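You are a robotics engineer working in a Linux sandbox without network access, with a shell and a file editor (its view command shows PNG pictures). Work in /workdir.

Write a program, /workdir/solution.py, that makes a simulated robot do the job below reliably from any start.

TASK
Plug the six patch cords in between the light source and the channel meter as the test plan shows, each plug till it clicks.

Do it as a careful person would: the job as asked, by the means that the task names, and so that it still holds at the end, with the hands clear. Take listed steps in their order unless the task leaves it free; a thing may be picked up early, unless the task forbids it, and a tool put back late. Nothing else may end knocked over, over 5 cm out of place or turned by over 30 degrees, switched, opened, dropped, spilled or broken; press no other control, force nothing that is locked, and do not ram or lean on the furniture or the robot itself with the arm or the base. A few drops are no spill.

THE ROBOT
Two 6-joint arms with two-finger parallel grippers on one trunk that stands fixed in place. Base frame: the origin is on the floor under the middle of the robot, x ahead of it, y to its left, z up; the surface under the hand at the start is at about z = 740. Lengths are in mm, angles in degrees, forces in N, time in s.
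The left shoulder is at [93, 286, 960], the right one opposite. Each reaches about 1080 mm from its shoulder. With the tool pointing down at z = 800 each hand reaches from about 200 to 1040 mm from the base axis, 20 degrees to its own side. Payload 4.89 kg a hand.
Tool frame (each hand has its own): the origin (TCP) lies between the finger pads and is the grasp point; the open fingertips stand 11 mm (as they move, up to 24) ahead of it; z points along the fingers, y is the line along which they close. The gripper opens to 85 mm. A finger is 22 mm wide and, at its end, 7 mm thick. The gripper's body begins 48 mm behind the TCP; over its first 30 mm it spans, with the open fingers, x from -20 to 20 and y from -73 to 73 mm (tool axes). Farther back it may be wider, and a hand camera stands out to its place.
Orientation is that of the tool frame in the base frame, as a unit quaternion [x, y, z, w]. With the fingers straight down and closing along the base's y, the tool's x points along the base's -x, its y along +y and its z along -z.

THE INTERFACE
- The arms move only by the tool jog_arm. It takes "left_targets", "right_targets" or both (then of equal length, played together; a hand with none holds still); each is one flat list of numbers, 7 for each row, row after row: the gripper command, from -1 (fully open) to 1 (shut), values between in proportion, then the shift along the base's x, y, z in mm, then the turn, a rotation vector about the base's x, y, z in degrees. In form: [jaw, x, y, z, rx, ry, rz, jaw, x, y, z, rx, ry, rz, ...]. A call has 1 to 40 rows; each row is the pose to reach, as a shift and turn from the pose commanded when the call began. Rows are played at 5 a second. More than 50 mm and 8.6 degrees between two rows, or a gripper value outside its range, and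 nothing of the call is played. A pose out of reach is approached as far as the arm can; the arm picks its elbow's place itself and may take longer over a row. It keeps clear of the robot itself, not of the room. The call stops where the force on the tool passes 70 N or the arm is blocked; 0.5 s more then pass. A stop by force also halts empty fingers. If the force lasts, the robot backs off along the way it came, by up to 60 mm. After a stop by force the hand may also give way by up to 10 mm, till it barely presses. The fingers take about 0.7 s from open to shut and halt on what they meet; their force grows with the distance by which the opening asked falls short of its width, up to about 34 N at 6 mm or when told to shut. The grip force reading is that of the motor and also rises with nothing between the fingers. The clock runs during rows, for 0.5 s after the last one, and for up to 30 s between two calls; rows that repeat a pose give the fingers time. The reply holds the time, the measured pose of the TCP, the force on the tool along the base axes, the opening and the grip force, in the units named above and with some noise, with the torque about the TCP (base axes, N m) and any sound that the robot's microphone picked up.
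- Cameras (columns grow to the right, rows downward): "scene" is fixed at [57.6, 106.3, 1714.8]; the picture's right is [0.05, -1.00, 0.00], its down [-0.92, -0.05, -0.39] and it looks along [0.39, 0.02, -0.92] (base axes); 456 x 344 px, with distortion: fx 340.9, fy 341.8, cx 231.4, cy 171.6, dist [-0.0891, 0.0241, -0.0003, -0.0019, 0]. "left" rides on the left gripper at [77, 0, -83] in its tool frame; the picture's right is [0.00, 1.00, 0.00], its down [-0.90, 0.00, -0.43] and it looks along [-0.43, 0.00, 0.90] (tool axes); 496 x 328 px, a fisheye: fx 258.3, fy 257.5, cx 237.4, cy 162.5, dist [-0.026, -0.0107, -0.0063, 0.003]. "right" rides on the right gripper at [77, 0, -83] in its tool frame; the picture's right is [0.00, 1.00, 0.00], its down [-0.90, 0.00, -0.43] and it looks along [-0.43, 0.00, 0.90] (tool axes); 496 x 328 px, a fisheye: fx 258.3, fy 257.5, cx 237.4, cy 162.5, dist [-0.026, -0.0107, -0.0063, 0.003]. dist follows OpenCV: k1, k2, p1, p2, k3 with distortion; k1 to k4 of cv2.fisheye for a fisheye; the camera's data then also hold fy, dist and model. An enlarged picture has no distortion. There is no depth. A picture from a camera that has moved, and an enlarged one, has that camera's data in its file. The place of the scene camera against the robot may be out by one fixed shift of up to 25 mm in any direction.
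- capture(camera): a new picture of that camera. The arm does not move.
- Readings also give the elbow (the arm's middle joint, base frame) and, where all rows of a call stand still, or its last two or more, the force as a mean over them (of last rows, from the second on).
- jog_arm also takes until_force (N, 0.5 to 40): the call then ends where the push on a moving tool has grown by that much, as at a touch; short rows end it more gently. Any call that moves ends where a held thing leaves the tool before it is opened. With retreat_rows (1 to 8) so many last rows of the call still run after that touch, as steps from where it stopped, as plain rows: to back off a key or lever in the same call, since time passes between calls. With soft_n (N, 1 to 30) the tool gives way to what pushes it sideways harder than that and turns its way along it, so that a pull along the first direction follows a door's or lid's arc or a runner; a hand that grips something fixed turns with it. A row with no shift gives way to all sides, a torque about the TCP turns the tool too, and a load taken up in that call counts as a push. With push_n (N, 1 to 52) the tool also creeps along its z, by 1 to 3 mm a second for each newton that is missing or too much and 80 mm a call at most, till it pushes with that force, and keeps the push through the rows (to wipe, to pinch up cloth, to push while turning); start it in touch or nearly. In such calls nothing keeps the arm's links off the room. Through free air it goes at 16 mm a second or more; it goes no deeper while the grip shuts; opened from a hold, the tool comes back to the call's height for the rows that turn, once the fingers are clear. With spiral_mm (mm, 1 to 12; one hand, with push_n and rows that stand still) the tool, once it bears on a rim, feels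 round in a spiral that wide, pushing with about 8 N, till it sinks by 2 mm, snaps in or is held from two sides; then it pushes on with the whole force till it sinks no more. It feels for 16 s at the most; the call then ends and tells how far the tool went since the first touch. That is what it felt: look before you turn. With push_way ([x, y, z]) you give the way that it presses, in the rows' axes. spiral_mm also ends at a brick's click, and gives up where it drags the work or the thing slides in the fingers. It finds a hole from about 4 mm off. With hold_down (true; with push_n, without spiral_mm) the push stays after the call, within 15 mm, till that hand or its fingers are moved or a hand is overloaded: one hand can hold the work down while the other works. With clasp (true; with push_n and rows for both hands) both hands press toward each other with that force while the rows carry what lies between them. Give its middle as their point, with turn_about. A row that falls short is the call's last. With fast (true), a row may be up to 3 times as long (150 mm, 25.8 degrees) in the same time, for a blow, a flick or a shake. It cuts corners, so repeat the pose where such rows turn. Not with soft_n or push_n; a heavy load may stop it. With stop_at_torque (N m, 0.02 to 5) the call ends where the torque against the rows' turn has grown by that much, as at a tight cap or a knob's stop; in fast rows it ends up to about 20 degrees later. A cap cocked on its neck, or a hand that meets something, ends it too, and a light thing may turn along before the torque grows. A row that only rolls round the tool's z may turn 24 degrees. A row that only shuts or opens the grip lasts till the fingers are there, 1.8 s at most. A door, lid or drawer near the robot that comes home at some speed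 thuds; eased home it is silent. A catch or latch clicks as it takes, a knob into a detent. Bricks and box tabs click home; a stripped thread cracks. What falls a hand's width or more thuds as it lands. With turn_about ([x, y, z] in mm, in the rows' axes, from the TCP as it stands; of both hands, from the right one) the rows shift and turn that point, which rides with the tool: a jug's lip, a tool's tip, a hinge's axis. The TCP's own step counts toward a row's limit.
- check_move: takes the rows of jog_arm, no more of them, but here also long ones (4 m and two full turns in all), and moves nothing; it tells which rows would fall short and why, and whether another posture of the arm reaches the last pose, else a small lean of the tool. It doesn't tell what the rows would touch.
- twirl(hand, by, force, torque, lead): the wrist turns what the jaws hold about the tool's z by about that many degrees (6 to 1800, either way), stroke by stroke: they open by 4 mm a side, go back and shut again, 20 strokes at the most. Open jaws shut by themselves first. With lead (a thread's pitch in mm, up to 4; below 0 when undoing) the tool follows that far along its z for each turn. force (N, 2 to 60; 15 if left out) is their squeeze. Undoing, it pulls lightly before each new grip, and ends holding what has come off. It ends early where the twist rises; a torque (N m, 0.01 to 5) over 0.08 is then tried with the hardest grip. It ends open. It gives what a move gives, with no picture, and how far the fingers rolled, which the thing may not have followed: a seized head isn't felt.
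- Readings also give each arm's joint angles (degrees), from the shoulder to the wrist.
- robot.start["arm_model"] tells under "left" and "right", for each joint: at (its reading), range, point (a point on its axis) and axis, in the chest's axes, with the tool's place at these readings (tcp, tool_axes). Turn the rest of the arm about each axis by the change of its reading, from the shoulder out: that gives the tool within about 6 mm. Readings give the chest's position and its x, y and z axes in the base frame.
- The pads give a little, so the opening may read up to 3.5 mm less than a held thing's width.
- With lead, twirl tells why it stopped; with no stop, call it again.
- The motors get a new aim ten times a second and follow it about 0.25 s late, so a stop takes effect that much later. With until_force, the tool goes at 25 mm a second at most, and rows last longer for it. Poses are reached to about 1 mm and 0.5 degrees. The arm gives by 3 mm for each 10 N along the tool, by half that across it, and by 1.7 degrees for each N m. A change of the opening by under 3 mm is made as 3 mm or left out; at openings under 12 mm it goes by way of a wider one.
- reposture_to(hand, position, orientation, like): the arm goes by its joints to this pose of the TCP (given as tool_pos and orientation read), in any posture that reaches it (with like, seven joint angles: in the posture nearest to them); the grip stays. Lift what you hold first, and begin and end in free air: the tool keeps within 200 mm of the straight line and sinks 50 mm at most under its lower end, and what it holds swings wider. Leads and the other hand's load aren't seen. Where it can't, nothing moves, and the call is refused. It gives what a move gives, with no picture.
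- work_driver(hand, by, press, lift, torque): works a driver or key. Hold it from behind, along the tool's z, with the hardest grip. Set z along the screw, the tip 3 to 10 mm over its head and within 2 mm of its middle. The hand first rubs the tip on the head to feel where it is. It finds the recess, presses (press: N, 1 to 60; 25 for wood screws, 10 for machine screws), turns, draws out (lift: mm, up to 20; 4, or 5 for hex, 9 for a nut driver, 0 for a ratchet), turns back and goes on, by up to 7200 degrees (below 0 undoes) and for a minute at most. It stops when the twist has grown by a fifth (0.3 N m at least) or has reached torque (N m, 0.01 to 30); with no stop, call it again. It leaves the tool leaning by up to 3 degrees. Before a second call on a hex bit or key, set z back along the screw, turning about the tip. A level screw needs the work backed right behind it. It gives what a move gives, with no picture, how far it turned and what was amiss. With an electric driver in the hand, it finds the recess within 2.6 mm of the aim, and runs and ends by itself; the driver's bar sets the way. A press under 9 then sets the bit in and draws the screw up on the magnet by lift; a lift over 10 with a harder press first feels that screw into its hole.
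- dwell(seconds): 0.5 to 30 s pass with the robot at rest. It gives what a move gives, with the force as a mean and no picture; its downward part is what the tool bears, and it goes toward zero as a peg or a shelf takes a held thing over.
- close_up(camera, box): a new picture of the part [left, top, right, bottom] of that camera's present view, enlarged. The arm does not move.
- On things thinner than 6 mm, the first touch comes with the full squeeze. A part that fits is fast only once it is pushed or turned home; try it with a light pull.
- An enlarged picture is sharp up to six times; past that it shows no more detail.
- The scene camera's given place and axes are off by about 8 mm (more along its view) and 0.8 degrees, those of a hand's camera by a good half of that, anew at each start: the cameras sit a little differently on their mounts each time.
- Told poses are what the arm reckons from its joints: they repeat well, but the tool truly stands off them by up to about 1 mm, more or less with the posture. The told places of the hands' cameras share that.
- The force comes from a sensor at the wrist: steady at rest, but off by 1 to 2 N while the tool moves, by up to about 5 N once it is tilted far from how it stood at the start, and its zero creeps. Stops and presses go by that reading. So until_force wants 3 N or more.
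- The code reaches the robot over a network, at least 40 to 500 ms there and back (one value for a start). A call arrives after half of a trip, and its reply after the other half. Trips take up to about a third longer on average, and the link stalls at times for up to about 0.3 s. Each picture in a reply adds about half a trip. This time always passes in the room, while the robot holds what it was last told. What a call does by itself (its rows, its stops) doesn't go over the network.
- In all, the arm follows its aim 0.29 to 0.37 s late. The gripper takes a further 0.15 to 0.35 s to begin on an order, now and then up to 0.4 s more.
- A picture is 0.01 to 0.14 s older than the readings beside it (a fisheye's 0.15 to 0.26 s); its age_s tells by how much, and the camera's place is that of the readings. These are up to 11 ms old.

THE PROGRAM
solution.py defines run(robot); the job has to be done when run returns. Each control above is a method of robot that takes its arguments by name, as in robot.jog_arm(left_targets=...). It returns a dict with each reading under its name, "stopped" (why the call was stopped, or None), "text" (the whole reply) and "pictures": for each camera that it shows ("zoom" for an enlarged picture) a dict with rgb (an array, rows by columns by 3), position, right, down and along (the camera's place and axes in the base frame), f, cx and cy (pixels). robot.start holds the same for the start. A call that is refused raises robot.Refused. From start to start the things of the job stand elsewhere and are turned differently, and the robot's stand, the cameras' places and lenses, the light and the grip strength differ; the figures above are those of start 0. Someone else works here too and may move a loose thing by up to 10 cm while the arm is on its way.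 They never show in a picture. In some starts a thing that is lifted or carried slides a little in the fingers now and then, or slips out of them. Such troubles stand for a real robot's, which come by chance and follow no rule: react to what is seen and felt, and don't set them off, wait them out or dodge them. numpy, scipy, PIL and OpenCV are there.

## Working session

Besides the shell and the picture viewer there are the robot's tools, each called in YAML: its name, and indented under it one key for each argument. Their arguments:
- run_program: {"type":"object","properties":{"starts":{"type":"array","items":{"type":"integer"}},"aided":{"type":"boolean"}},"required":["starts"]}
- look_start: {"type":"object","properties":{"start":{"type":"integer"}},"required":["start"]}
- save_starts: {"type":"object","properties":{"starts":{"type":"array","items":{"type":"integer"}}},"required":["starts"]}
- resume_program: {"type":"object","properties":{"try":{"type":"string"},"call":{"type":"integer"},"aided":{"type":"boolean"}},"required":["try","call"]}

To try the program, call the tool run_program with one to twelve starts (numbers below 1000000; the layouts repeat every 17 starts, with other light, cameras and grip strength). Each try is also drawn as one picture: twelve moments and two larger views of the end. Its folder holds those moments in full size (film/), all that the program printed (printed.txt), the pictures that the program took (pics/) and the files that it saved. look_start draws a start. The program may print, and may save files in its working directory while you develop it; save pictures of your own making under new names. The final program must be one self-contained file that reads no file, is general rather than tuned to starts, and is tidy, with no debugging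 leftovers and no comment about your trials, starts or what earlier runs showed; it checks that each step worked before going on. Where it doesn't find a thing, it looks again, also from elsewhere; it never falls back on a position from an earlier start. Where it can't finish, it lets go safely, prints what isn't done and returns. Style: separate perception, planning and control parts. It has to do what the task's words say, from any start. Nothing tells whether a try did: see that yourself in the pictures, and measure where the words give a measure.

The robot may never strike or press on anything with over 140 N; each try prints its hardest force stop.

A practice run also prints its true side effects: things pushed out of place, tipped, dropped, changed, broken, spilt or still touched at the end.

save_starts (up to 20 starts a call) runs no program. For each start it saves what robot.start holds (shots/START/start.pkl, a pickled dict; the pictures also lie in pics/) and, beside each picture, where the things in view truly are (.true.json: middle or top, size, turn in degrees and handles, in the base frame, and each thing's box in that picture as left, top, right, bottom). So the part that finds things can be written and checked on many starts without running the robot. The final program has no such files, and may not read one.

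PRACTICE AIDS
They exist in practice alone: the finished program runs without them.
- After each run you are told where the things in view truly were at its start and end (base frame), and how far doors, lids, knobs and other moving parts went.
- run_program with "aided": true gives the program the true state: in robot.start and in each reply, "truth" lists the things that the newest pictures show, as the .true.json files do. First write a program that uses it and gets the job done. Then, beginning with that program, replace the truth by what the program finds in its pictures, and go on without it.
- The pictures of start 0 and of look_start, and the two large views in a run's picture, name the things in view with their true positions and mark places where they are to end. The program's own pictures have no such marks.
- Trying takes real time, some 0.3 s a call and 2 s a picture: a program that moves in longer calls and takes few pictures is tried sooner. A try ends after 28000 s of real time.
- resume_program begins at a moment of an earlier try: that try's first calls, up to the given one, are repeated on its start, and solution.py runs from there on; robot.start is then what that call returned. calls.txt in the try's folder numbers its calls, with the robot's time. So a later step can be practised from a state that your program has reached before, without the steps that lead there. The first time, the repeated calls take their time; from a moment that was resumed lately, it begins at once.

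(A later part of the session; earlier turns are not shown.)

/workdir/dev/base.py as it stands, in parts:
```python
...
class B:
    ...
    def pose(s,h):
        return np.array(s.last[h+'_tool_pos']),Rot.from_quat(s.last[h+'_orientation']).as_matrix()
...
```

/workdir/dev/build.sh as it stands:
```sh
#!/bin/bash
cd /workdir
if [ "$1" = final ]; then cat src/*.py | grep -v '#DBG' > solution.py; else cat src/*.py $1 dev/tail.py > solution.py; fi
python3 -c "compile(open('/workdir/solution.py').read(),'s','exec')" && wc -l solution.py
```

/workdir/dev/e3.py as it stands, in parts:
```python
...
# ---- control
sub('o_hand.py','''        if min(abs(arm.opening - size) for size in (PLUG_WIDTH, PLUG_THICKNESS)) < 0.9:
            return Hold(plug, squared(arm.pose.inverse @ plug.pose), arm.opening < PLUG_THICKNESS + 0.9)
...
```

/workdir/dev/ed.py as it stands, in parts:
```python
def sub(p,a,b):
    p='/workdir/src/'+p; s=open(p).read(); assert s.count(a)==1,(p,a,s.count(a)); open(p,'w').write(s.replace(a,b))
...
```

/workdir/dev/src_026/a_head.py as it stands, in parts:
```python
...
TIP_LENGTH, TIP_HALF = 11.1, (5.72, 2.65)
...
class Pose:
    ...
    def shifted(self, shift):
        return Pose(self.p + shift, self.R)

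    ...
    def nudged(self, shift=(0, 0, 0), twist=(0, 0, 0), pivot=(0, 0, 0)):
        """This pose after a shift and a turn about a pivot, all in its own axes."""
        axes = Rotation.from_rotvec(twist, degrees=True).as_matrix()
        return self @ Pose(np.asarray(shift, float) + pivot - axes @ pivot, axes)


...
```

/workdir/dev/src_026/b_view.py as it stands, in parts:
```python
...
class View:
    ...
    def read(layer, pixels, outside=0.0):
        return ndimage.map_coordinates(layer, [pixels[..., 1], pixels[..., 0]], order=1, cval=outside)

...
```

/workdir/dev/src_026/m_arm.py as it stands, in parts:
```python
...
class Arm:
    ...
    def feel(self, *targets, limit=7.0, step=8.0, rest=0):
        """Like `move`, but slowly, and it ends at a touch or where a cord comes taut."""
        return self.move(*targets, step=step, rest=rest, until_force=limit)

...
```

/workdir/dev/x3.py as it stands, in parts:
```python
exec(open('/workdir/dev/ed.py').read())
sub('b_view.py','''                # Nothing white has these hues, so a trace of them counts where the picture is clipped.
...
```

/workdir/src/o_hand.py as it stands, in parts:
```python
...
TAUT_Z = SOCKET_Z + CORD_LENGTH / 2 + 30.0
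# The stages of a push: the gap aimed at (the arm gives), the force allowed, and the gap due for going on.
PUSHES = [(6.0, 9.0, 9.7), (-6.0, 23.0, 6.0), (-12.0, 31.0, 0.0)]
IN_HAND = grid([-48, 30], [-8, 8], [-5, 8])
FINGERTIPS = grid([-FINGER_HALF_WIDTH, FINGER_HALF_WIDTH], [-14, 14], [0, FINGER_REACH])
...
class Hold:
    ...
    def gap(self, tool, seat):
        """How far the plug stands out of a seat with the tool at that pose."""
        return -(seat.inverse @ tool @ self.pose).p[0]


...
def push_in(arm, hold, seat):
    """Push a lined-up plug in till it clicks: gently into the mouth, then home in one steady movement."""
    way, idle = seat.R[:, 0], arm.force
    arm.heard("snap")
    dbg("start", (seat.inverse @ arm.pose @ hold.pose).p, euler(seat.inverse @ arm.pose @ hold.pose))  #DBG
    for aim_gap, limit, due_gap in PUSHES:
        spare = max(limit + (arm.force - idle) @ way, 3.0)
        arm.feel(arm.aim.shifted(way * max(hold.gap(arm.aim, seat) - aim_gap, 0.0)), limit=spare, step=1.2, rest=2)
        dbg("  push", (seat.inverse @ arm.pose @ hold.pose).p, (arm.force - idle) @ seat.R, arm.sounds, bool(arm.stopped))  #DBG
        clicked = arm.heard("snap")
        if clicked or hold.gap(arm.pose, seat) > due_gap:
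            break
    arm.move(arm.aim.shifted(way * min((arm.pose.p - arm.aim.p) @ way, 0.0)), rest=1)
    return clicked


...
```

```bash
cd /workdir && python3 - <<'E'
exec(open('/workdir/dev/ed.py').read())
sub('o_hand.py',"""# The stages of a push: the gap aimed at (the arm gives), the force allowed, and the gap due for going on.
PUSHES = [(6.0, 9.0, 9.7), (-6.0, 23.0, 6.0), (-12.0, 31.0, 0.0)]
""","""# The stages of a push: the gap aimed at (the arm gives), the force allowed, the rocking, and the gap due for going on.
PUSHES = [(6.0, 9.0, (), 9.7), (-6.0, 23.0, (), 6.0), (-7.5, 31.0, (2.5, -2.5, 0.0), 6.0), (-12.0, 31.0, (), 0.0)]
""")
sub('o_hand.py','''    """Push a lined-up plug in till it clicks: gently into the mouth, then home in one steady movement."""
''','''    """Push a lined-up plug in till it clicks: gently into the mouth, then steadily home; rock it where it binds."""
''')
sub('o_hand.py',"""    for aim_gap, limit, due_gap in PUSHES:
        spare = max(limit + (arm.force - idle) @ way, 3.0)
        arm.feel(arm.aim.shifted(way * max(hold.gap(arm.aim, seat) - aim_gap, 0.0)), limit=spare, step=1.2, rest=2)
""","""    for aim_gap, limit, rocking, due_gap in PUSHES:
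        goal = arm.aim.shifted(way * max(hold.gap(arm.aim, seat) - aim_gap, 0.0))
        rocked = [goal.nudged(twist=[0, angle, 0], pivot=hold.pose([TIP_LENGTH / 2, 0, 0])) for angle in rocking]
        arm.feel(goal, *rocked, limit=max(limit + (arm.force - idle) @ way, 3.0), step=1.2, rest=2)
""")
E
python3 dev/resume.py 026_start74 355 'job.advance()'
```

```text
2037 solution.py
```

resume_program:
  try: "026_start74"
  call: 355

```text
start 74: the program ran to its end; ended at 969 s after 44 calls; force stops 0; side effects: none; picture: runs/028_start74/film.png
truly, at the start (base frame, mm): orange patch cord middle [400.0, 157.0, 742.0]; orange plug middle [506.0, 245.0, 745.0], turned -61.0 degrees; orange plug middle [530.0, 203.0, 745.0], turned -61.0 degrees; blue patch cord middle [366.0, 73.0, 742.0]; blue plug middle [501.0, 105.0, 745.0], turned -87.0 degrees; blue plug middle [503.0, 57.0, 745.0], turned -87.0 degrees; teal patch cord middle [396.0, -11.0, 742.0]; teal plug middle [531.0, 15.0, 745.0], turned -89.0 degrees; teal plug middle [532.0, -33.0, 745.0], turned -89.0 degrees; green patch cord middle [349.0, -77.0, 742.0]; green plug middle [486.0, -65.0, 745.0], turned -95.0 degrees; green plug middle [482.0, -112.0, 745.0], turned -95.0 degrees; purple patch cord middle [368.0, -171.0, 742.0]; purple plug middle [506.0, -162.0, 745.0], turned -96.0 degrees; purple plug middle [501.0, -210.0, 745.0], turned -96.0 degrees; yellow patch cord middle [346.0, -232.0, 742.0]
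truly, at the end (base frame, mm): orange patch cord middle [400.0, 157.0, 742.0]; orange plug middle [506.0, 245.0, 745.0], turned -61.0 degrees; orange plug middle [530.0, 203.0, 745.0], turned -61.0 degrees; blue patch cord middle [434.0, 32.0, 750.0]; blue plug middle [506.0, 142.0, 749.0], turned -94.0 degrees; blue plug middle [584.0, 0.0, 785.0], turned -90.0 degrees; teal patch cord middle [519.0, -17.0, 787.0]; teal plug middle [584.0, 179.0, 785.0], turned -88.0 degrees; teal plug middle [588.0, -158.0, 785.0], turned -94.0 degrees; green patch cord middle [474.0, -72.0, 758.0]; green plug middle [584.0, 36.0, 785.0], turned -89.0 degrees; green plug middle [590.0, -122.0, 785.0], turned -94.0 degrees; purple patch cord middle [491.0, -103.0, 762.0]; purple plug middle [584.0, 72.0, 785.0], turned -89.0 degrees; purple plug middle [582.0, -266.0, 785.0], turned -93.0 degrees; yellow patch cord middle [346.0, -232.0, 742.0]
real 245 s, in calls 238 s
```

```bash
cd /workdir && ls runs | tail -5 && cut -c1-190 runs/028_start74/log.txt | grep -v "costs\|overview" | tail -60
```

```text
026_start75
026_start76
026_start80
027_start74
028_start74
   6 ===== blue (1, 4) try 2
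   9 above [460.96 258.79 745.50] [10.00 0.00 0.00] 1.00
  12 behind [460.28 259.06 748.59] [10.26 -0.72 -46.49] 0.87 False
  13 route 1 [] grip [-169.74 9.72 -157.98] 22.00
  16 down [-0.70 0.19 -0.22] [-0.70 0.75 0.14] False
  17 closed 13.90
  19 free 0.00 False
  19 gripped [-1.20 -0.90 0.00] 0.70 err [-1.51 0.02 1.34] [0.00 -2.18 -0.00]
  21 carried 13.60 [-1.29 0.53 -0.07]  None
  22 panel 1 [-0.41 -0.30 0.00] -0.01 0.99
  24 inhand [-0.25 0.38 0.11] [-0.00 0.22 -0.00] 0.75 slide [0.05 0.08 0.10]
  24 socket [-0.00 0.31 -0.06] 0.61
  27 start [-13.21 -0.48 -0.11] [-0.40 -0.03 0.44]
  28   push [-7.42 -0.25 -0.10] [-2.75 -0.14 0.03]  False
  29   push [-3.30 -0.56 -0.40] [10.59 0.11 -4.29]  True
  29 SETBACK 41.59079689457289 is not a number from 0.5 to 40
  31 lay [510.86 136.42 745.50] [0.00 0.00 0.00]
  33 carried 13.60 [-1.00 0.50 0.70]  None
  37 risen [507.30 137.00 1037.60] [0.93 -0.69 -1.27] False
  40 panel 0 [0.38 -0.05 0.00] 0.01 0.99
  43 panel 1 [-0.31 -0.06 0.00] 0.02 0.92
```

```bash
cd /workdir && wc -l src/*.py && cat src/o_hand.py
```

```text
  119 src/a_head.py
  206 src/b_view.py
   96 src/c_sockets.py
  240 src/d_plugs.py
   71 src/e_card.py
  425 src/h_plan.py
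  145 src/m_arm.py
  154 src/n_look.py
  300 src/o_hand.py
  230 src/p_job.py
 1986 total
# ----------------------------------------------------------------------------------------------
# Control: handling plugs
# ----------------------------------------------------------------------------------------------
PLUG_WIDTH, PLUG_THICKNESS = 2 * BODY_HALF[0], 2 * BODY_HALF[1]
PLUG_SIZES = (PLUG_WIDTH, PLUG_THICKNESS, np.hypot(PLUG_WIDTH, PLUG_THICKNESS))
CARRY_RISE, LANE, STAND_OFF = 55.0, 70.0, 12.0
TAUT_Z = SOCKET_Z + CORD_LENGTH / 2 + 30.0
# The stages of a push: the gap aimed at (the arm gives), the force allowed, the rocking, and the gap due for going on.
PUSHES = [(6.0, 9.0, (), 9.7), (-6.0, 23.0, (), 6.0), (-7.5, 31.0, (2.5, -2.5, 0.0), 6.0), (-12.0, 31.0, (), 0.0)]
IN_HAND = grid([-48, 30], [-8, 8], [-5, 8])
FINGERTIPS = grid([-FINGER_HALF_WIDTH, FINGER_HALF_WIDTH], [-14, 14], [0, FINGER_REACH])


@dataclass
class Hold:
    """A plug between the fingers: how it lay, its pose in tool axes, and whether they have it by its narrow sides."""
    plug: Plug
    pose: Pose
    by_sides: bool
    tethered: bool = False

    def tool(self, plug_pose):
        """The tool pose that brings the plug to a pose."""
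        return plug_pose @ self.pose.inverse

    def gap(self, tool, seat):
        """How far the plug stands out of a seat with the tool at that pose."""
        return -(seat.inverse @ tool @ self.pose).p[0]


def squared(pose):
    """A plug's pose in tool axes once the pads have centred and squared it."""
    along = pose.R[:, 0] * [1, 0, 1] / np.hypot(pose.R[0, 0], pose.R[2, 0])
    across = np.array([0.0, -np.sign(along[0]), 0.0])
    axes = np.column_stack([along, across, np.cross(along, across)])
    return Pose(pose(PLUG_MIDDLE) * [1, 0, 1], axes).nudged(-PLUG_MIDDLE)


def close_on(arm, plug, grip, route):
    """Come in along a route and shut the fingers on a plug; higher up, if they catch a cord beside it."""
    dbg("route", len(route), [(np.round((plug.pose.inverse @ pose.nudged([0, 0, FINGER_REACH])).p - PLUG_MIDDLE).tolist(), o) for pose, o in route[1:2]], "grip", euler(grip.pose), grip.opening)  #DBG
    for pose, opening in route:
        if opening != arm.jaw:
            arm.grip(opening)
        arm.feel(pose)
        require(np.linalg.norm(arm.pose.p - pose.p) < 8.0, "something is in the fingers' way")
    if arm.aim.p[2] > grip.pose.p[2] + 14:
        arm.feel(grip.pose.shifted(UP * 13), rest=1)
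    arm.feel(grip.pose, limit=5.0, step=3.0, rest=2)
    for _ in range(2):
        miss = arm.pose.p - grip.pose.p
        dbg("down", miss, arm.force, bool(arm.stopped))  #DBG
        require(miss[2] < 6.5 and np.hypot(*miss[:2]) < 3.5, "the fingers do not get down beside the plug")
        arm.grip(0.0)
        dbg("closed", arm.opening)  #DBG
        by_sides, by_faces, by_corners = (abs(arm.opening - size) < 0.9 for size in PLUG_SIZES)
        if by_sides or by_faces or by_corners and abs(plug.roll) > 30.0:
            return Hold(plug, squared(arm.pose.inverse @ plug.pose), by_sides)
        require(arm.opening > PLUG_THICKNESS, "the fingers missed the plug")
        arm.grip(grip.opening)
        arm.move(arm.aim.shifted(UP * 3.3), rest=1)
    raise Setback("the plug is not gripped cleanly")


def work_free(arm, hold, crossed):
    """Draw a gripped plug back till its tips are out from under other cords. Returns a clear view of it, or None."""
    back = -heading((arm.pose @ hold.pose).yaw)
    arm.move(arm.aim.shifted(UP * 5), rest=1)
    for shift in (24.0, 14.0) if crossed else (0.0, 24.0):
        if shift:
            arm.feel(arm.aim.shifted(back * shift), limit=5.0, rest=1)
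        view = arm.look((arm.pose @ hold.pose)(IN_HAND))
        dbg("free", shift, cord_over(view, hold.plug.colour, arm.pose @ hold.pose))  #DBG
        if not cord_over(view, hold.plug.colour, arm.pose @ hold.pose):
            return view
    return None


def shed_cords(arm):
    """Tip the held plug tail down and then nose down, so that cords which hang on it slide off."""
    dbg("shed")  #DBG
    level = arm.aim
    for twist in (-35.0, 55.0):
        arm.feel(level.nudged(twist=[0, twist, 0], pivot=[0, 0, FINGER_REACH]), rest=3)
    arm.feel(level, rest=1)


def measure_hold(arm, hold, view):
    """Measure how a plug sits in the fingers. One that lay flat also tells by how much a picture alone errs."""
    guesses = [(arm.pose @ hold.pose).nudged([x, 0, 0]) for x in (0, -4, 4, -8, 8)]
    as_it_lay, _ = best_fit([view], hold.plug.colour, guesses, [3, 2, 0, 0, 0, 0.5], held=True)
    pictured, share = fit_held(view, hold.plug.colour, as_it_lay)
    require(share > 0.3, "the plug is not seen in the fingers")
    error = pictured.inverse @ as_it_lay
    dbg("gripped", (guesses[0].inverse @ as_it_lay).p, share, "err", error.p, euler(error))  #DBG
    if hold.plug.lies_flat and share > 0.72 and abs(error(PLUG_MIDDLE)[2]) < 1.5 and abs(error.pitch) < 2.1:
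        arm.sight_error = error
    hold.pose = arm.pose.inverse @ pictured @ arm.sight_error


def check_hold(arm, hold, view):
    """Follow a plug that has slid in the fingers. Returns whether it had."""
    before = arm.pose @ hold.pose @ arm.sight_error.inverse
    now, share = fit_held(view, hold.plug.colour, before)
    marks = grid([BOOT_END, 0, TIP_LENGTH], [0], [0])
    slide = np.abs(view.project(now(marks)) - view.project(before(marks)))[:, 1] * view.mm_per_pixel(now(marks))
    dbg("inhand", (before.inverse @ now).p, euler(before.inverse @ now), share, "slide", slide)  #DBG
    require(share > 0.3, "the plug is not seen in the fingers")
    if slide.max() > 0.45:
        hold.pose = arm.pose.inverse @ now @ arm.sight_error
    return slide.max() > 0.45


def carry(arm, scene, hold, target):
    """Carry a plug over the cords to a tool pose, by a lane before the panels where cords on its tail have slack."""
    z = max(target.p[2], SOCKET_Z + 60.0)
    risen = arm.aim.at_height(max(arm.aim.p[2] + 12.0, SOCKET_Z + 40.0))
    lane = risen.shifted([scene.room(risen.p) - LANE, 0, 0]).at_height(z)
    onward = [target.shifted([min(scene.room(target.p) - LANE, 0.0), 0, 0]).at_height(z), target.at_height(z), target]
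    done = arm.feel(risen, lane, *onward, step=12.0, rest=1)
    if not done and arm.opening > PLUG_THICKNESS - 1.0:
        dbg("held back", arm.pose.p, arm.force, arm.sounds)  #DBG
        arm.feel(lane, step=12.0)
        shed_cords(arm)
        done = arm.feel(*onward, limit=8.0, step=12.0, rest=1)
    dbg("carried", arm.opening, arm.force, arm.sounds, arm.stopped)  #DBG
    require(arm.opening > PLUG_THICKNESS - 1.0, "the plug has slipped out")
    hold.tethered = not done
    require(done, "the cord holds the plug back")


def before_socket(scene, hold, socket, gap, rise=0.0):
    """The tool pose that has the plug's tips `gap` in front of its socket."""
    return hold.tool(scene.seat(socket).nudged([-TIP_LENGTH - gap, 0, rise]))


def bring_to(arm, scene, hold, socket):
    """Carry a plug to just before its socket, wherever the instrument now stands. Returns a view of both."""
    for _ in range(3):
        carry(arm, scene, hold, before_socket(scene, hold, socket, STAND_OFF + 2, CARRY_RISE))
        if locate_panel(arm, scene, socket[0], [(arm.pose @ hold.pose)(PLUG_HULL), arm.pose(FINGERTIPS)]) < 7.0:
            return stand_before(arm, scene, hold, socket)
    raise Setback("the instrument does not stay in its place")


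def stand_before(arm, scene, hold, socket):
    require(arm.feel(before_socket(scene, hold, socket, STAND_OFF), rest=2), "something lies in front of the socket")
    require(abs(arm.opening - PLUG_WIDTH) < 1.0, "the plug has slipped out")
    return arm.look((arm.pose @ hold.pose)(IN_HAND))


def line_up(arm, scene, hold, socket, view):
    """Set the plug in line with its socket, by a picture that shows both."""
    for _ in range(3):
        slid = check_hold(arm, hold, view)
        home = before_socket(scene, hold, socket, -TIP_LENGTH)
        fingertips = (scene.seat(socket).inverse @ home)([-FINGER_HALF_WIDTH, 0, FINGER_REACH])
        require(abs(home.pitch + 17) < 17 and fingertips[0] < -0.5, "the plug has slid too far in the fingers")
        if not slid:
            break
        view = stand_before(arm, scene, hold, socket)
    panel = scene.panels[socket[0]]
    hiding = [(arm.pose @ hold.pose)(PLUG_HULL), *scene.seated()]
    seen, share = refine_panel([view], panel, [0, 2, 2, 0, 0, 0], hiding, (1.2, 0.6), [socket[1]])
    dbg("socket", (panel.inverse @ seen).p, share)  #DBG
    require(share > 0.25, "the socket is not seen in front of the plug")
    scene.panels[socket[0]] = seen.at_height(SOCKET_Z)
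    ready = before_socket(scene, hold, socket, 2.0, rise=0.2)
    require(arm.feel(ready, step=4.0, rest=2), "something lies in front of the socket")
    arm.settle(ready)


def push_in(arm, hold, seat):
    """Push a lined-up plug in till it clicks: gently into the mouth, then steadily home; rock it where it binds."""
    way, idle = seat.R[:, 0], arm.force
    arm.heard("snap")
    dbg("start", (seat.inverse @ arm.pose @ hold.pose).p, euler(seat.inverse @ arm.pose @ hold.pose))  #DBG
    for aim_gap, limit, rocking, due_gap in PUSHES:
        goal = arm.aim.shifted(way * max(hold.gap(arm.aim, seat) - aim_gap, 0.0))
        rocked = [goal.nudged(twist=[0, angle, 0], pivot=hold.pose([TIP_LENGTH / 2, 0, 0])) for angle in rocking]
        arm.feel(goal, *rocked, limit=max(limit + (arm.force - idle) @ way, 3.0), step=1.2, rest=2)
        dbg("  push", (seat.inverse @ arm.pose @ hold.pose).p, (arm.force - idle) @ seat.R, arm.sounds, bool(arm.stopped))  #DBG
        clicked = arm.heard("snap")
        if clicked or hold.gap(arm.pose, seat) > due_gap:
            break
    arm.move(arm.aim.shifted(way * min((arm.pose.p - arm.aim.p) @ way, 0.0)), rest=1)
    return clicked


def feel_for_socket(arm, hold, seat):
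    """Find the opening by touch, and put the miss down to how the plug sits in the fingers."""
    arm.move(rest=6, push_n=8, spiral_mm=3, push_way=[float(v) for v in seat.R[:, 0]])
    tip = (seat.inverse @ arm.pose @ hold.pose)([TIP_LENGTH, 0, 0])
    dbg("spiral", tip, arm.stopped)  #DBG
    if tip[0] > 3.0:
        hold.pose = hold.pose.nudged(-np.clip(tip * [0, 1, 1], -2.5, 2.5))


def draw_back(arm, hold, seat):
    """Draw a plug that has not clicked straight out of its socket."""
    way_out = max(TIP_LENGTH + STAND_OFF - hold.gap(arm.pose, seat), 0.0)
    arm.move(arm.aim.shifted(-seat.R[:, 0] * way_out), step=1.2, rest=1)


def insert(arm, scene, hold, socket):
    """Bring a held plug to its socket and plug it in; where it sticks, draw it back and line it up anew.

    Where it has stuck twice, the correction of the pictures may itself be wrong and is dropped.
    """
    for attempt in range(4):
        if attempt == 2:
            arm.sight_error = IDENTITY
        view = bring_to(arm, scene, hold, socket)
        if cord_over(view, hold.plug.colour, arm.pose @ hold.pose):
            origin = hold.plug.middle - [max(110.0 - scene.room(hold.plug.middle), 30.0), 0, 0]
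            carry(arm, scene, hold, Pose(origin, arm.aim.R).at_height(arm.aim.p[2] + CARRY_RISE))
            shed_cords(arm)
            view = bring_to(arm, scene, hold, socket)
        line_up(arm, scene, hold, socket, view)
        seat = scene.seat(socket)
        if push_in(arm, hold, seat):
            return
        if attempt and hold.gap(arm.pose, seat) > TIP_LENGTH - 2.0:
            feel_for_socket(arm, hold, seat)
        draw_back(arm, hold, seat)
    raise Setback("the plug did not click")


def let_go(arm):
    """Open the fingers a little and feel the way up, to where any cord that hung on them would have come taut.

    They lean back on the way, so that it slides off. Where it holds, they yield to its pull and lean round in turn.
    """
    arm.grip(WORK_OPENING)
    idle, yaw = arm.force, arm.aim.yaw + 180
    arm.feel(arm.aim.shifted(UP * 25 - arm.aim.R[:, 2] * [20, 20, 0]), limit=10.0)
    for aside in (0, 0, 90, -90, 180, 0, 90, -90):
        clear = arm.aim.at_height(max(arm.aim.p[2] + 30.0, CLEAR_Z))
        top = leaning(clear, tool_axes(yaw, -10.0)).at_height(max(clear.p[2], TAUT_Z))
        arm.feel(clear, top, limit=5.5, step=15.0, rest=1)
        dbg("risen", arm.pose.p, arm.force - idle, bool(arm.stopped))  #DBG
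        if arm.stopped:
            pull = arm.force - idle
            bearing = np.degrees(np.arctan2(pull[1], pull[0]))
            slack = arm.aim.shifted(heading(bearing) * 30).at_height(max(arm.aim.p[2] - 30, min(arm.aim.p[2], CLEAR_Z)))
            dbg("hooked", bearing)  #DBG
            arm.feel(slack, leaning(slack, tool_axes(bearing + aside, 35.0) @ turn("z", bearing + aside - yaw)))
        elif arm.is_low:
            # The arm is folded too tightly to rise with its tool leaning.
            arm.feel(leaning(arm.aim, tool_axes(yaw, 0.0)))
        else:
            return
    raise Stuck("a cord is caught on the hand")


def set_down(arm):
    """Lower what the fingers hold till something bears it, or till they have just room to open, and let go."""
    lowest = arm.aim(hand_points(WORK_OPENING))[:, 2].min()
    arm.feel(arm.aim.shifted(-UP * max(lowest - BENCH_Z - 0.5, 0.0)), limit=4.0, step=3.0)
    let_go(arm)


def lay_down(arm, scene, hold):
    """Lay the held plug down in the open. One on its edge is rolled past its balance, to fall flat."""
    rolls = [0.0] if hold.by_sides else np.copysign(45.0, hold.plug.roll) * np.array([-1, 1])
    for tool in plan_landings(scene, hold.plug, hold.pose, rolls):
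        if arm.reaches(tool.at_height(CLEAR_Z), tool):
            dbg("lay", (tool @ hold.pose)(PLUG_MIDDLE), euler(tool @ hold.pose))  #DBG
            scene.spots_tried.append((tool @ hold.pose)(PLUG_MIDDLE))
            carry(arm, scene, hold, tool.shifted(UP * 20))
            return set_down(arm)
    raise Setback("there is no room to lay the plug down")


def put_away(arm, scene, hold):
    """After a setback, lay a held plug down in the open, or about where it lay if its cord does not let it go far."""
    plug = arm.pose @ hold.pose
    if plug.p[2] > BENCH_Z + 25:
        arm.feel(arm.aim.shifted([min(scene.room(plug.p) - 60.0, 0.0), 0, 0]), limit=20.0, step=3.0)
        with suppress(Setback):
            if not hold.tethered:
                return lay_down(arm, scene, hold)
        origin = hold.tool(hold.plug.pose).at_height(arm.aim.p[2])
        arm.feel(origin.shifted([min(scene.room(origin.p) - 100.0, 0.0), 0, 0]))
    set_down(arm)


def drag(arm, grip, shift):
    """Pinch a cord where it lies and draw it along, with its plug in tow."""
    arm.travel(grip.hover, grip.opening)
    require(arm.feel(grip.pose.shifted(UP * 10)), "something is in the fingers' way")
    arm.feel(grip.pose, limit=4.0, step=1.5)
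    arm.move(arm.aim.at_height(arm.pose.p[2] + 0.6), jaw=0.0, rest=3)
    dbg("pinched", arm.opening, arm.pose.p - grip.pose.p, arm.force)  #DBG
    lifted = arm.aim.shifted(UP * 12)
    arm.feel(lifted, lifted.shifted(shift), limit=5.0)
    arm.feel(arm.aim.at_height(grip.pose.p[2] + 5), limit=4.0)
    let_go(arm)
```

```bash
cd /workdir && python3 - <<'E'
exec(open('/workdir/dev/ed.py').read())
sub('o_hand.py',"limit=max(limit + (arm.force - idle) @ way, 3.0), step=1.2, rest=2)","limit=np.clip(limit + (arm.force - idle) @ way, 3.0, 40.0), step=1.2, rest=2)")
E
cat src/m_arm.py; cat src/p_job.py; python3 dev/resume.py 026_start74 355 'job.advance()'
```

```text
# ----------------------------------------------------------------------------------------------
# Control: one arm
# ----------------------------------------------------------------------------------------------
FULL_OPENING = 85.0
CLEAR_Z = BENCH_Z + 150.0


class Setback(Exception):
    """A step did not work out."""


class Stuck(Exception):
    """The hand cannot be got clear."""


def require(condition, trouble):
    if not condition:
        raise Setback(trouble)


class Arm:
    """Keeps track of one arm's commanded and measured state, moves it and takes its pictures."""

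    def __init__(self, robot, side):
        self.robot, self.side = robot, side
        self.sounds = ""
        self.note(robot.start)
        self.aim = self.pose
        self.jaw = self.opening
        self.lens = robot.start["pictures"][side]
        self.camera = self.pose.inverse @ View(self.lens).told
        self.mount = IDENTITY
        self.gains = np.ones(3)
        self.sight_error = IDENTITY

    def note(self, reply):
        side = self.side
        self.pose = Pose(np.array(reply[f"{side}_tool_pos"], float),
                         Rotation.from_quat(reply[f"{side}_orientation"]).as_matrix())
        self.force = np.array(reply.get(f"{side}_mean force", reply[f"{side}_wrist_force"]), float)
        self.opening = float(reply[f"{side}_opening"])
        self.sounds += str(reply.get("heard") or "")
        self.stopped = reply.get("stopped")

    @property
    def is_low(self):
        return self.aim.p[2] < CLEAR_Z - 20.0

    def heard(self, sound):
        """Whether that sound has been picked up since this was last asked."""
        picked_up, self.sounds = sound in self.sounds, self.sounds.replace(sound, "")
        return picked_up

    def rows(self, poses):
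        jaw = float(np.clip(1 - 2 * self.jaw / FULL_OPENING, -1, 1))
        return [float(value) for pose in poses for value in
                (jaw, *(pose.p - self.aim.p), *Rotation.from_matrix(pose.R @ self.aim.R.T).as_rotvec(degrees=True))]

    def reaches(self, *targets):
        reply = self.robot.check_move(**{f"{self.side}_targets": self.rows(targets)})
        return "fall short" not in reply["text"]

    def move(self, *targets, step=45.0, rest=0, jaw=None, **options):
        """Go through the poses in straight lines. Returns False if the move was stopped on its way."""
        if jaw is not None:
            self.jaw = jaw
        poses, last = [], self.aim
        for target in targets or [self.aim]:
            twist = Rotation.from_matrix(target.R @ last.R.T).as_rotvec()
            count = max(1, int(np.ceil(max(np.linalg.norm(target.p - last.p) / step,
                                           np.degrees(np.linalg.norm(twist)) / 8.0))))
            poses += [Pose(last.p + (target.p - last.p) * k / count,
                           Rotation.from_rotvec(twist * k / count).as_matrix() @ last.R) for k in range(1, count + 1)]
            last = target
        poses += [last] * rest
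        for first in range(0, len(poses), 40):
            part = poses[first:first + 40]
            self.note(self.robot.jog_arm(**{f"{self.side}_targets": self.rows(part)}, **options))
            if self.stopped:
                self.aim = self.halt_on([self.aim] + part) if "row's line" in self.stopped else self.pose
                break
            self.aim = self.pose if "push_n" in options else part[-1]
        astray = Rotation.from_matrix(self.pose.R @ self.aim.R.T).magnitude()
        if np.linalg.norm(self.pose.p - self.aim.p) > 12.0 or np.degrees(astray) > 4.0:
            self.aim = self.pose
            return False
        return not self.stopped

    def feel(self, *targets, limit=7.0, step=8.0, rest=0):
        """Like `move`, but slowly, and it ends at a touch or where a cord comes taut."""
        return self.move(*targets, step=step, rest=rest, until_force=limit)

    def settle(self, target):
        """Make up for the little by which the tool has missed a pose."""
        for _ in range(2):
            if np.linalg.norm(target.p - self.pose.p) > 0.25:
                self.move(target @ self.pose.inverse @ self.aim, rest=2)

    def travel(self, target, jaw=None):
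        """Go as near to a pose as the arm can: fast at a height that is clear of everything, by feel below it."""
        if self.is_low:
            require(self.feel(self.aim.at_height(CLEAR_Z), step=15.0), "the hand does not come up")
        descends = target.p[2] < CLEAR_Z - 15.0
        self.move(target.at_height(CLEAR_Z) if descends else target, rest=1, jaw=jaw)
        require(not self.stopped, "the arm was stopped on its way")
        self.aim = self.pose
        if descends:
            require(self.feel(target, step=15.0, rest=1), "something is in the hand's way")

    def grip(self, opening):
        self.move(jaw=opening, rest=2)

    def halt_on(self, poses):
        """After a stop the commanded pose lies on the rows' line, as far along as the tool got."""
        best = self.pose
        nearest = 3.0
        for a, b in zip(poses, poses[1:]):
            line = b.p - a.p
            share = np.clip((self.pose.p - a.p) @ line / max(line @ line, 1e-9), 0, 1)
            distance = np.linalg.norm(a.p + share * line - self.pose.p)
            if distance < nearest:
                nearest = distance
                best = Pose(a.p + share * line, a.R if np.allclose(a.R, b.R) else self.pose.R)
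        return best

    def viewpoint(self, target, yaw, dip, distance, raised=0.0):
        """The tool pose whose camera sees `target` from that heading and dip, `raised` above the picture's middle."""
        lean = np.degrees(np.arccos(self.camera.R[2, 2]))
        axes = tool_axes(yaw, 90.0 - dip - lean + raised)
        sight = heading(yaw) * np.cos(np.radians(dip)) - UP * np.sin(np.radians(dip))
        return Pose(np.asarray(target, float) - sight * distance - axes @ (self.camera @ self.mount).p, axes)

    def look(self, points, margin=4):
        """An enlarged picture of the part of the view that holds the points."""
        lens = View(self.lens)
        pixels = lens.pixels((self.pose @ self.camera @ self.mount).inverse(points))
        low, high = pixels.min(axis=0) - margin, pixels.max(axis=0) + margin
        half = np.minimum(np.maximum((high - low) / 2, 41), lens.size / 2 - 1)
        middle = np.clip((low + high) / 2, half, lens.size - 1 - half)
        box = [int(round(v)) for v in (*(middle - half), *(middle + half))]
        reply = self.robot.close_up(camera=self.side, box=box)
        self.sounds += str(reply.get("heard") or "")
        return View({**reply["pictures"]["zoom"], "gains": self.gains}, self.mount)


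# ----------------------------------------------------------------------------------------------
# Control: the job
# ----------------------------------------------------------------------------------------------
PARKED = {"left": Pose(np.array([420.0, 540.0, 1090.0]), tool_axes(0, 0)),
          "right": Pose(np.array([420.0, -540.0, 1090.0]), tool_axes(0, 0))}
MOST_ROUNDS, MOST_TRIES, MOST_SURVEYS = 48, 13, 4
SEATED_GAP = 2.5


class Job:
    """Leads both arms through the job and keeps count of what has been tried."""

    def __init__(self, robot):
        self.robot = robot
        self.arms = {side: Arm(robot, side) for side in PARKED}
        self.arm = self.arms["right"]
        self.scene = Scene()
        self.hold = None
        self.tries = Counter()
        self.troubles = {}
        self.oriented = self.finished = False

    def use(self, arm):
        """Only one arm is over the bench at a time."""
        if arm is not self.arm:
            self.park()
            self.arm = arm
        return arm

    def park(self):
        arm = self.arm
        arm.travel(PARKED[arm.side], FULL_OPENING)
        require(np.linalg.norm(arm.pose.p - PARKED[arm.side].p) < 80.0, "the arm does not get out of the way")

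    def arms_for(self, *points):
        """Both arms, the one first that suits these places; the arm at work keeps on where both do."""
        aside = np.mean([point[1] for point in points]) + (60 if self.arm.side == "left" else -60)
        return [self.arms[side] for side in (("left", "right") if aside > 0 else ("right", "left"))]

    def attempt(self, subject, step, *arguments):
        """Do a step; after a setback, note it and get the hand clear. Returns whether the step worked."""
        try:
            step(*arguments)
            return True
        except (Setback, self.robot.Refused) as trouble:
            dbg("SETBACK", trouble)  #DBG
            self.troubles[subject] = str(trouble)
            self.recover()
            return False

    def recover(self):
        """Put down what the hand holds and get it clear."""
        arm, hold, self.hold = self.arm, self.hold, None
        if hold is not None and arm.opening > PLUG_THICKNESS - 1.0:
            put_away(arm, self.scene, hold)
        elif arm.is_low or hold is not None:
            let_go(arm)

    def survey(self):
        """Find the instruments. The first time, calibrate both cameras on them and read the test plan."""
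        scene, labels = self.scene, [None, None]
        scene.panels = find_panels(self.use(self.arms["left"]))
        if scene.plan:
            return self.check_panels()
        for index, arm in enumerate(self.arms.values()):
            scene.panels[index], labels[index] = study_panel(self.use(arm), scene.panels[index])
        scene.plan = read_card(self.arm, scene.middle, labels)

    def check_panels(self):
        for index, panel in enumerate(self.scene.panels):
            look_at_panel(self.use(self.arms_for(panel.p)[0]), self.scene, index)

    def hindrance(self, plug, socket):
        """What speaks against doing this plug now.

        One that is hemmed in is freed first, while there is room. A second end that has given trouble is kept at,
        before more cords come to lie on it.
        """
        grips = insertion_grips(self.scene, plug)
        hemmed_in = abs(plug.pose.yaw) < MOST_YAW and not (grips and grips[0].skew == 0)
        crowded = bool(grips) and grips[0].crowded
        other_arm = self.arms_for(plug.middle, self.scene.seat(socket).p)[0] is not self.arm
        tries = self.tries[plug.colour]
        urgency = 8.0 * (hemmed_in and tries < 3) + 5.0 * (0 < tries < 5 and self.scene.anchor(plug.colour) is not None)
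        return (1.2 * crowded + 6 * max(0.8 - plug.score, 0) + 0.1 * other_arm
                - urgency + 0.7 * max(tries - 2, 0) + 100 * (tries >= MOST_TRIES))

    def open_colours(self):
        return [colour for colour in HUES if self.scene.waiting(colour) and self.tries[colour] < MOST_TRIES]

    def advance(self):
        """Plug in one plug, or bring one to where it can be taken."""
        look_over_bench(self.arm, self.scene)
        plug, socket = choose_task(self.scene, self.hindrance)
        if plug is not None and plug.colour in self.open_colours():
            colour = plug.colour
        else:
            plug, colour = None, min(self.open_colours(), key=self.tries.__getitem__)
        self.tries[colour] += 1
        dbg("=====", colour, socket, "try", self.tries[colour])  #DBG
        if plug is None:
            self.attempt(colour, self.search, colour)
        elif not self.attempt(colour, self.connect, plug, socket):
            self.check_panels()

    def search(self, colour):
        """A plug that is not seen on the bench may stick in a socket; else its cord leads to it."""
        if self.tries[colour] % 2 == 0 or not self.inspect():
            self.draw_out(colour, None)

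    def find_grip(self, arms, plug, socket):
        """The best grip that one of the arms reaches, that arm, and whether it serves to plug the plug in."""
        scene = self.scene
        for arm, grip in itertools.product(arms, insertion_grips(scene, plug)):
            home = scene.seat(socket) @ squared(grip.pose.inverse @ plug.pose).inverse
            path = [grip.pose.at_height(CLEAR_Z), grip.pose, grip.hover, home.shifted(UP * CARRY_RISE), home]
            if self.use(arm).reaches(*path):
                return grip, arm, True
        for arm, grip in itertools.product(arms, shifting_grips(scene, plug)):
            if self.use(arm).reaches(grip.pose.at_height(CLEAR_Z), grip.pose):
                return grip, arm, False
        return None, None, False

    def connect(self, plug, socket):
        """Take a plug and plug it in. One that cannot be taken the right way is moved to where it can."""
        scene = self.scene
        grip, arm, _ = self.find_grip(self.arms_for(plug.middle, scene.seat(socket).p), plug, socket)
        if grip is None or self.tries[plug.colour] % 3 == 0 and plug.cluttered:
            return self.draw_out(plug.colour, plug)
        view, seen = look_from_above(arm, scene, plug)
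        seen = look_from_behind(arm, scene, view, seen, grip.hover.shifted(seen.middle - plug.middle))
        scene.loose = scene.others(plug)
        grip, _, serves = self.find_grip([arm], seen, socket)
        if grip is None:
            return self.draw_out(seen.colour, seen)
        clutter = clutter_layer(view, seen, view.clear_of(scene.cases(), 2), 1.5)
        way, route = plan_approach(scene, view, clutter, seen, grip)
        scene.ways_tried[seen.colour, way] += 1
        hold = self.hold = close_on(arm, seen, grip, route)
        scene.ways_tried[seen.colour, way] -= 1
        view = work_free(arm, hold, is_crossed(view, clutter, seen))
        if serves and hold.by_sides:
            if view is not None:
                measure_hold(arm, hold, view)
            insert(arm, scene, hold, socket)
            self.leave_in(socket)
        else:
            lay_down(arm, scene, hold)
            self.hold = None

    def leave_in(self, socket):
        self.hold = None
        self.scene.plugged.add(socket)
        self.tries[self.scene.plan[socket]] = 0
        self.scene.spots_tried.clear()
        let_go(self.arm)

    def draw_out(self, colour, plug):
        """Draw a plug that is hemmed in, covered or out of sight into the open by its cord."""
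        drags = plan_drags(self.scene, colour, plug) or plan_drags(self.scene, colour, None)
        for grip, shift in drags[:12]:
            for arm in self.arms_for(grip.pose.p):
                if self.use(arm).reaches(grip.pose.at_height(CLEAR_Z), grip.pose, grip.pose.shifted(shift + UP * 12)):
                    dbg("drag", arm.side, grip.pose.p, euler(grip.pose), shift)  #DBG
                    self.scene.mistaken.clear()
                    self.scene.spots_tried.append(grip.pose.p)
                    return drag(arm, grip, shift)
        self.scene.mistaken += [plug] if plug else []
        raise Setback("the plug can be taken neither by its body nor by its cord")

    def press_home(self, socket, gap):
        """Grip a plug that sticks in its socket without being fast, and push it in till it clicks."""
        arm, scene, seat = self.arm, self.scene, self.scene.seat(socket)
        plug = Plug(scene.plan[socket], seat.nudged([-gap, 0, 0]), 1.0)
        grip = Grip(grip_at(plug.middle, tool_axes(seat.yaw, TILTS[0]), depth=2.0), WORK_OPENING)
        arm.travel(grip.hover, grip.opening)
        hold = self.hold = close_on(arm, plug, grip, [])
        if not push_in(arm, hold, seat):
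            draw_back(arm, hold, seat)
            insert(arm, scene, hold, socket)
        self.leave_in(socket)

    def inspect(self):
        """Look at every socket and press home what is not fast. Returns whether anything was amiss."""
        scene, amiss = self.scene, False
        for index, panel in enumerate(scene.panels):
            arm = self.use(self.arms_for(panel.p)[0])
            gaps = look_at_seats(arm, scene, index, SEATED_GAP)
            dbg("inspect", index, {s[1]: g and round(float(g), 1) for s, g in gaps.items()})  #DBG
            for socket, gap in gaps.items():
                sits = gap is not None and gap < SEATED_GAP
                if (not sits) if socket in scene.plugged else gap is not None:
                    amiss = True
                    scene.plugged.discard(socket)
                    if gap is not None:
                        self.attempt(scene.plan[socket], self.press_home, socket, gap)
        return amiss

    def finish(self):
        self.finished = not self.inspect()

    def work(self):
        """Go on step by step. After a setback that is not one plug's, the bench is surveyed anew."""
        for _ in range(MOST_ROUNDS):
            step = self.survey if not self.oriented else self.advance if self.open_colours() else self.finish
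            self.oriented = self.attempt("bench", step)
            self.tries["bench"] += not self.oriented
            if self.finished or self.tries["bench"] >= MOST_SURVEYS:
                break
        self.attempt("bench", self.park)

    def report(self):
        scene = self.scene
        if not scene.plan:
            print(f"Not done: no cord is plugged in, since {self.troubles['bench']}.")
        for socket in sorted(set(scene.plan) - scene.plugged):
            colour = scene.plan[socket]
            print(f"Not done: the {colour} cord is not in socket {socket[1] + 1} from the left on the "
                  f"{('left', 'right')[socket[0]]} instrument; {self.troubles.get(colour, 'it was not got to')}.")
        if scene.plan and len(scene.plugged) == len(scene.plan):
            print("All six cords are plugged in as the test plan shows.")


def run(robot):
    job = Job(robot)
    try:
        job.work()
    except (Stuck, robot.Refused) as trouble:
        print(f"Stopped, since {trouble}.")
    job.report()
2037 solution.py
```

resume_program:
  try: "026_start74"
  call: 355

```text
start 74: the program ran to its end; ended at 932 s after 35 calls; force stops 0; side effects: none; picture: runs/029_start74/film.png
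truly, at the start (base frame, mm): orange patch cord middle [400.0, 157.0, 742.0]; orange plug middle [506.0, 245.0, 745.0], turned -61.0 degrees; orange plug middle [530.0, 203.0, 745.0], turned -61.0 degrees; blue patch cord middle [366.0, 73.0, 742.0]; blue plug middle [501.0, 105.0, 745.0], turned -87.0 degrees; blue plug middle [503.0, 57.0, 745.0], turned -87.0 degrees; teal patch cord middle [396.0, -11.0, 742.0]; teal plug middle [531.0, 15.0, 745.0], turned -89.0 degrees; teal plug middle [532.0, -33.0, 745.0], turned -89.0 degrees; green patch cord middle [349.0, -77.0, 742.0]; green plug middle [486.0, -65.0, 745.0], turned -95.0 degrees; green plug middle [482.0, -112.0, 745.0], turned -95.0 degrees; purple patch cord middle [368.0, -171.0, 742.0]; purple plug middle [506.0, -162.0, 745.0], turned -96.0 degrees; purple plug middle [501.0, -210.0, 745.0], turned -96.0 degrees; yellow patch cord middle [346.0, -232.0, 742.0]
truly, at the end (base frame, mm): orange patch cord middle [400.0, 157.0, 742.0]; orange plug middle [506.0, 245.0, 745.0], turned -61.0 degrees; orange plug middle [530.0, 203.0, 745.0], turned -61.0 degrees; blue patch cord middle [477.0, -106.0, 761.0]; blue plug middle [585.0, -231.0, 786.0], turned -93.0 degrees; blue plug middle [584.0, 0.0, 785.0], turned -90.0 degrees; teal patch cord middle [519.0, -19.0, 788.0]; teal plug middle [584.0, 179.0, 785.0], turned -88.0 degrees; teal plug middle [589.0, -158.0, 785.0], turned -94.0 degrees; green patch cord middle [476.0, -73.0, 758.0]; green plug middle [584.0, 36.0, 785.0], turned -89.0 degrees; green plug middle [590.0, -123.0, 785.0], turned -93.0 degrees; purple patch cord middle [491.0, -104.0, 762.0]; purple plug middle [584.0, 72.0, 785.0], turned -89.0 degrees; purple plug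 middle [583.0, -266.0, 785.0], turned -93.0 degrees; yellow patch cord middle [346.0, -232.0, 742.0]
real 159 s, in calls 153 s
```

```bash
cd /workdir && cut -c1-190 runs/029_start74/log.txt | grep -v "costs\|overview" | tail -40
```

```text
   6 ===== blue (1, 4) try 2
   9 above [460.95 259.12 745.50] [10.00 0.00 0.00] 1.00
  12 behind [460.25 259.13 748.66] [10.24 -0.58 -46.53] 0.92 False
  13 route 1 [] grip [-169.76 9.58 -157.94] 22.00
  16 down [0.25 -0.47 -0.21] [-0.80 0.73 0.06] False
  17 closed 13.60
  19 free 0.00 False
  19 gripped [-1.28 -0.36 0.00] 0.85 err [-1.99 0.05 1.66] [0.00 -0.74 -0.00]
  21 carried 13.60 [-1.47 0.57 0.20]  None
  22 panel 1 [-0.24 -0.22 0.00] 0.01 0.99
  24 inhand [-0.07 -0.06 0.09] [-0.00 0.17 -0.00] 0.85 slide [0.06 0.02 0.00]
  24 socket [0.00 0.20 0.16] 0.62
  27 start [-13.38 0.41 1.03] [0.20 0.12 -0.09]
  28   push [-7.39 -0.25 -0.11] [-4.50 0.04 0.44]  False
  29   push [-3.78 -0.30 -0.01] [4.96 0.73 -2.31]  True
  30   push [0.01 -0.38 -0.95] [-14.30 -0.99 -0.20]  False
  31   push [2.52 -0.50 -0.83] [-21.65 -0.08 1.08] snap False
  35 risen [585.00 -231.20 1037.30] [1.04 -0.29 -1.15] False
```

```bash
cd /workdir && grep -n '.\{121,\}' src/*.py | grep -v '#DBG'; cp -r src dev/src_030; dev/build.sh; wc -l solution.py; tail -5 solution.py
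```

```text
2017 solution.py
2017 solution.py
    except Exception: _LOG.append(traceback.format_exc()); print(traceback.format_exc()[-90:])
    finally:
        open("log.txt", "w").write("\n".join(_LOG) + "\n")
        pickle.dump((robot.start, _CALLS), open("rec.pkl", "wb"))
        print(f"real {time.time() - t:.0f} s, in calls {sum(c[3] for c in _CALLS):.0f} s")
```

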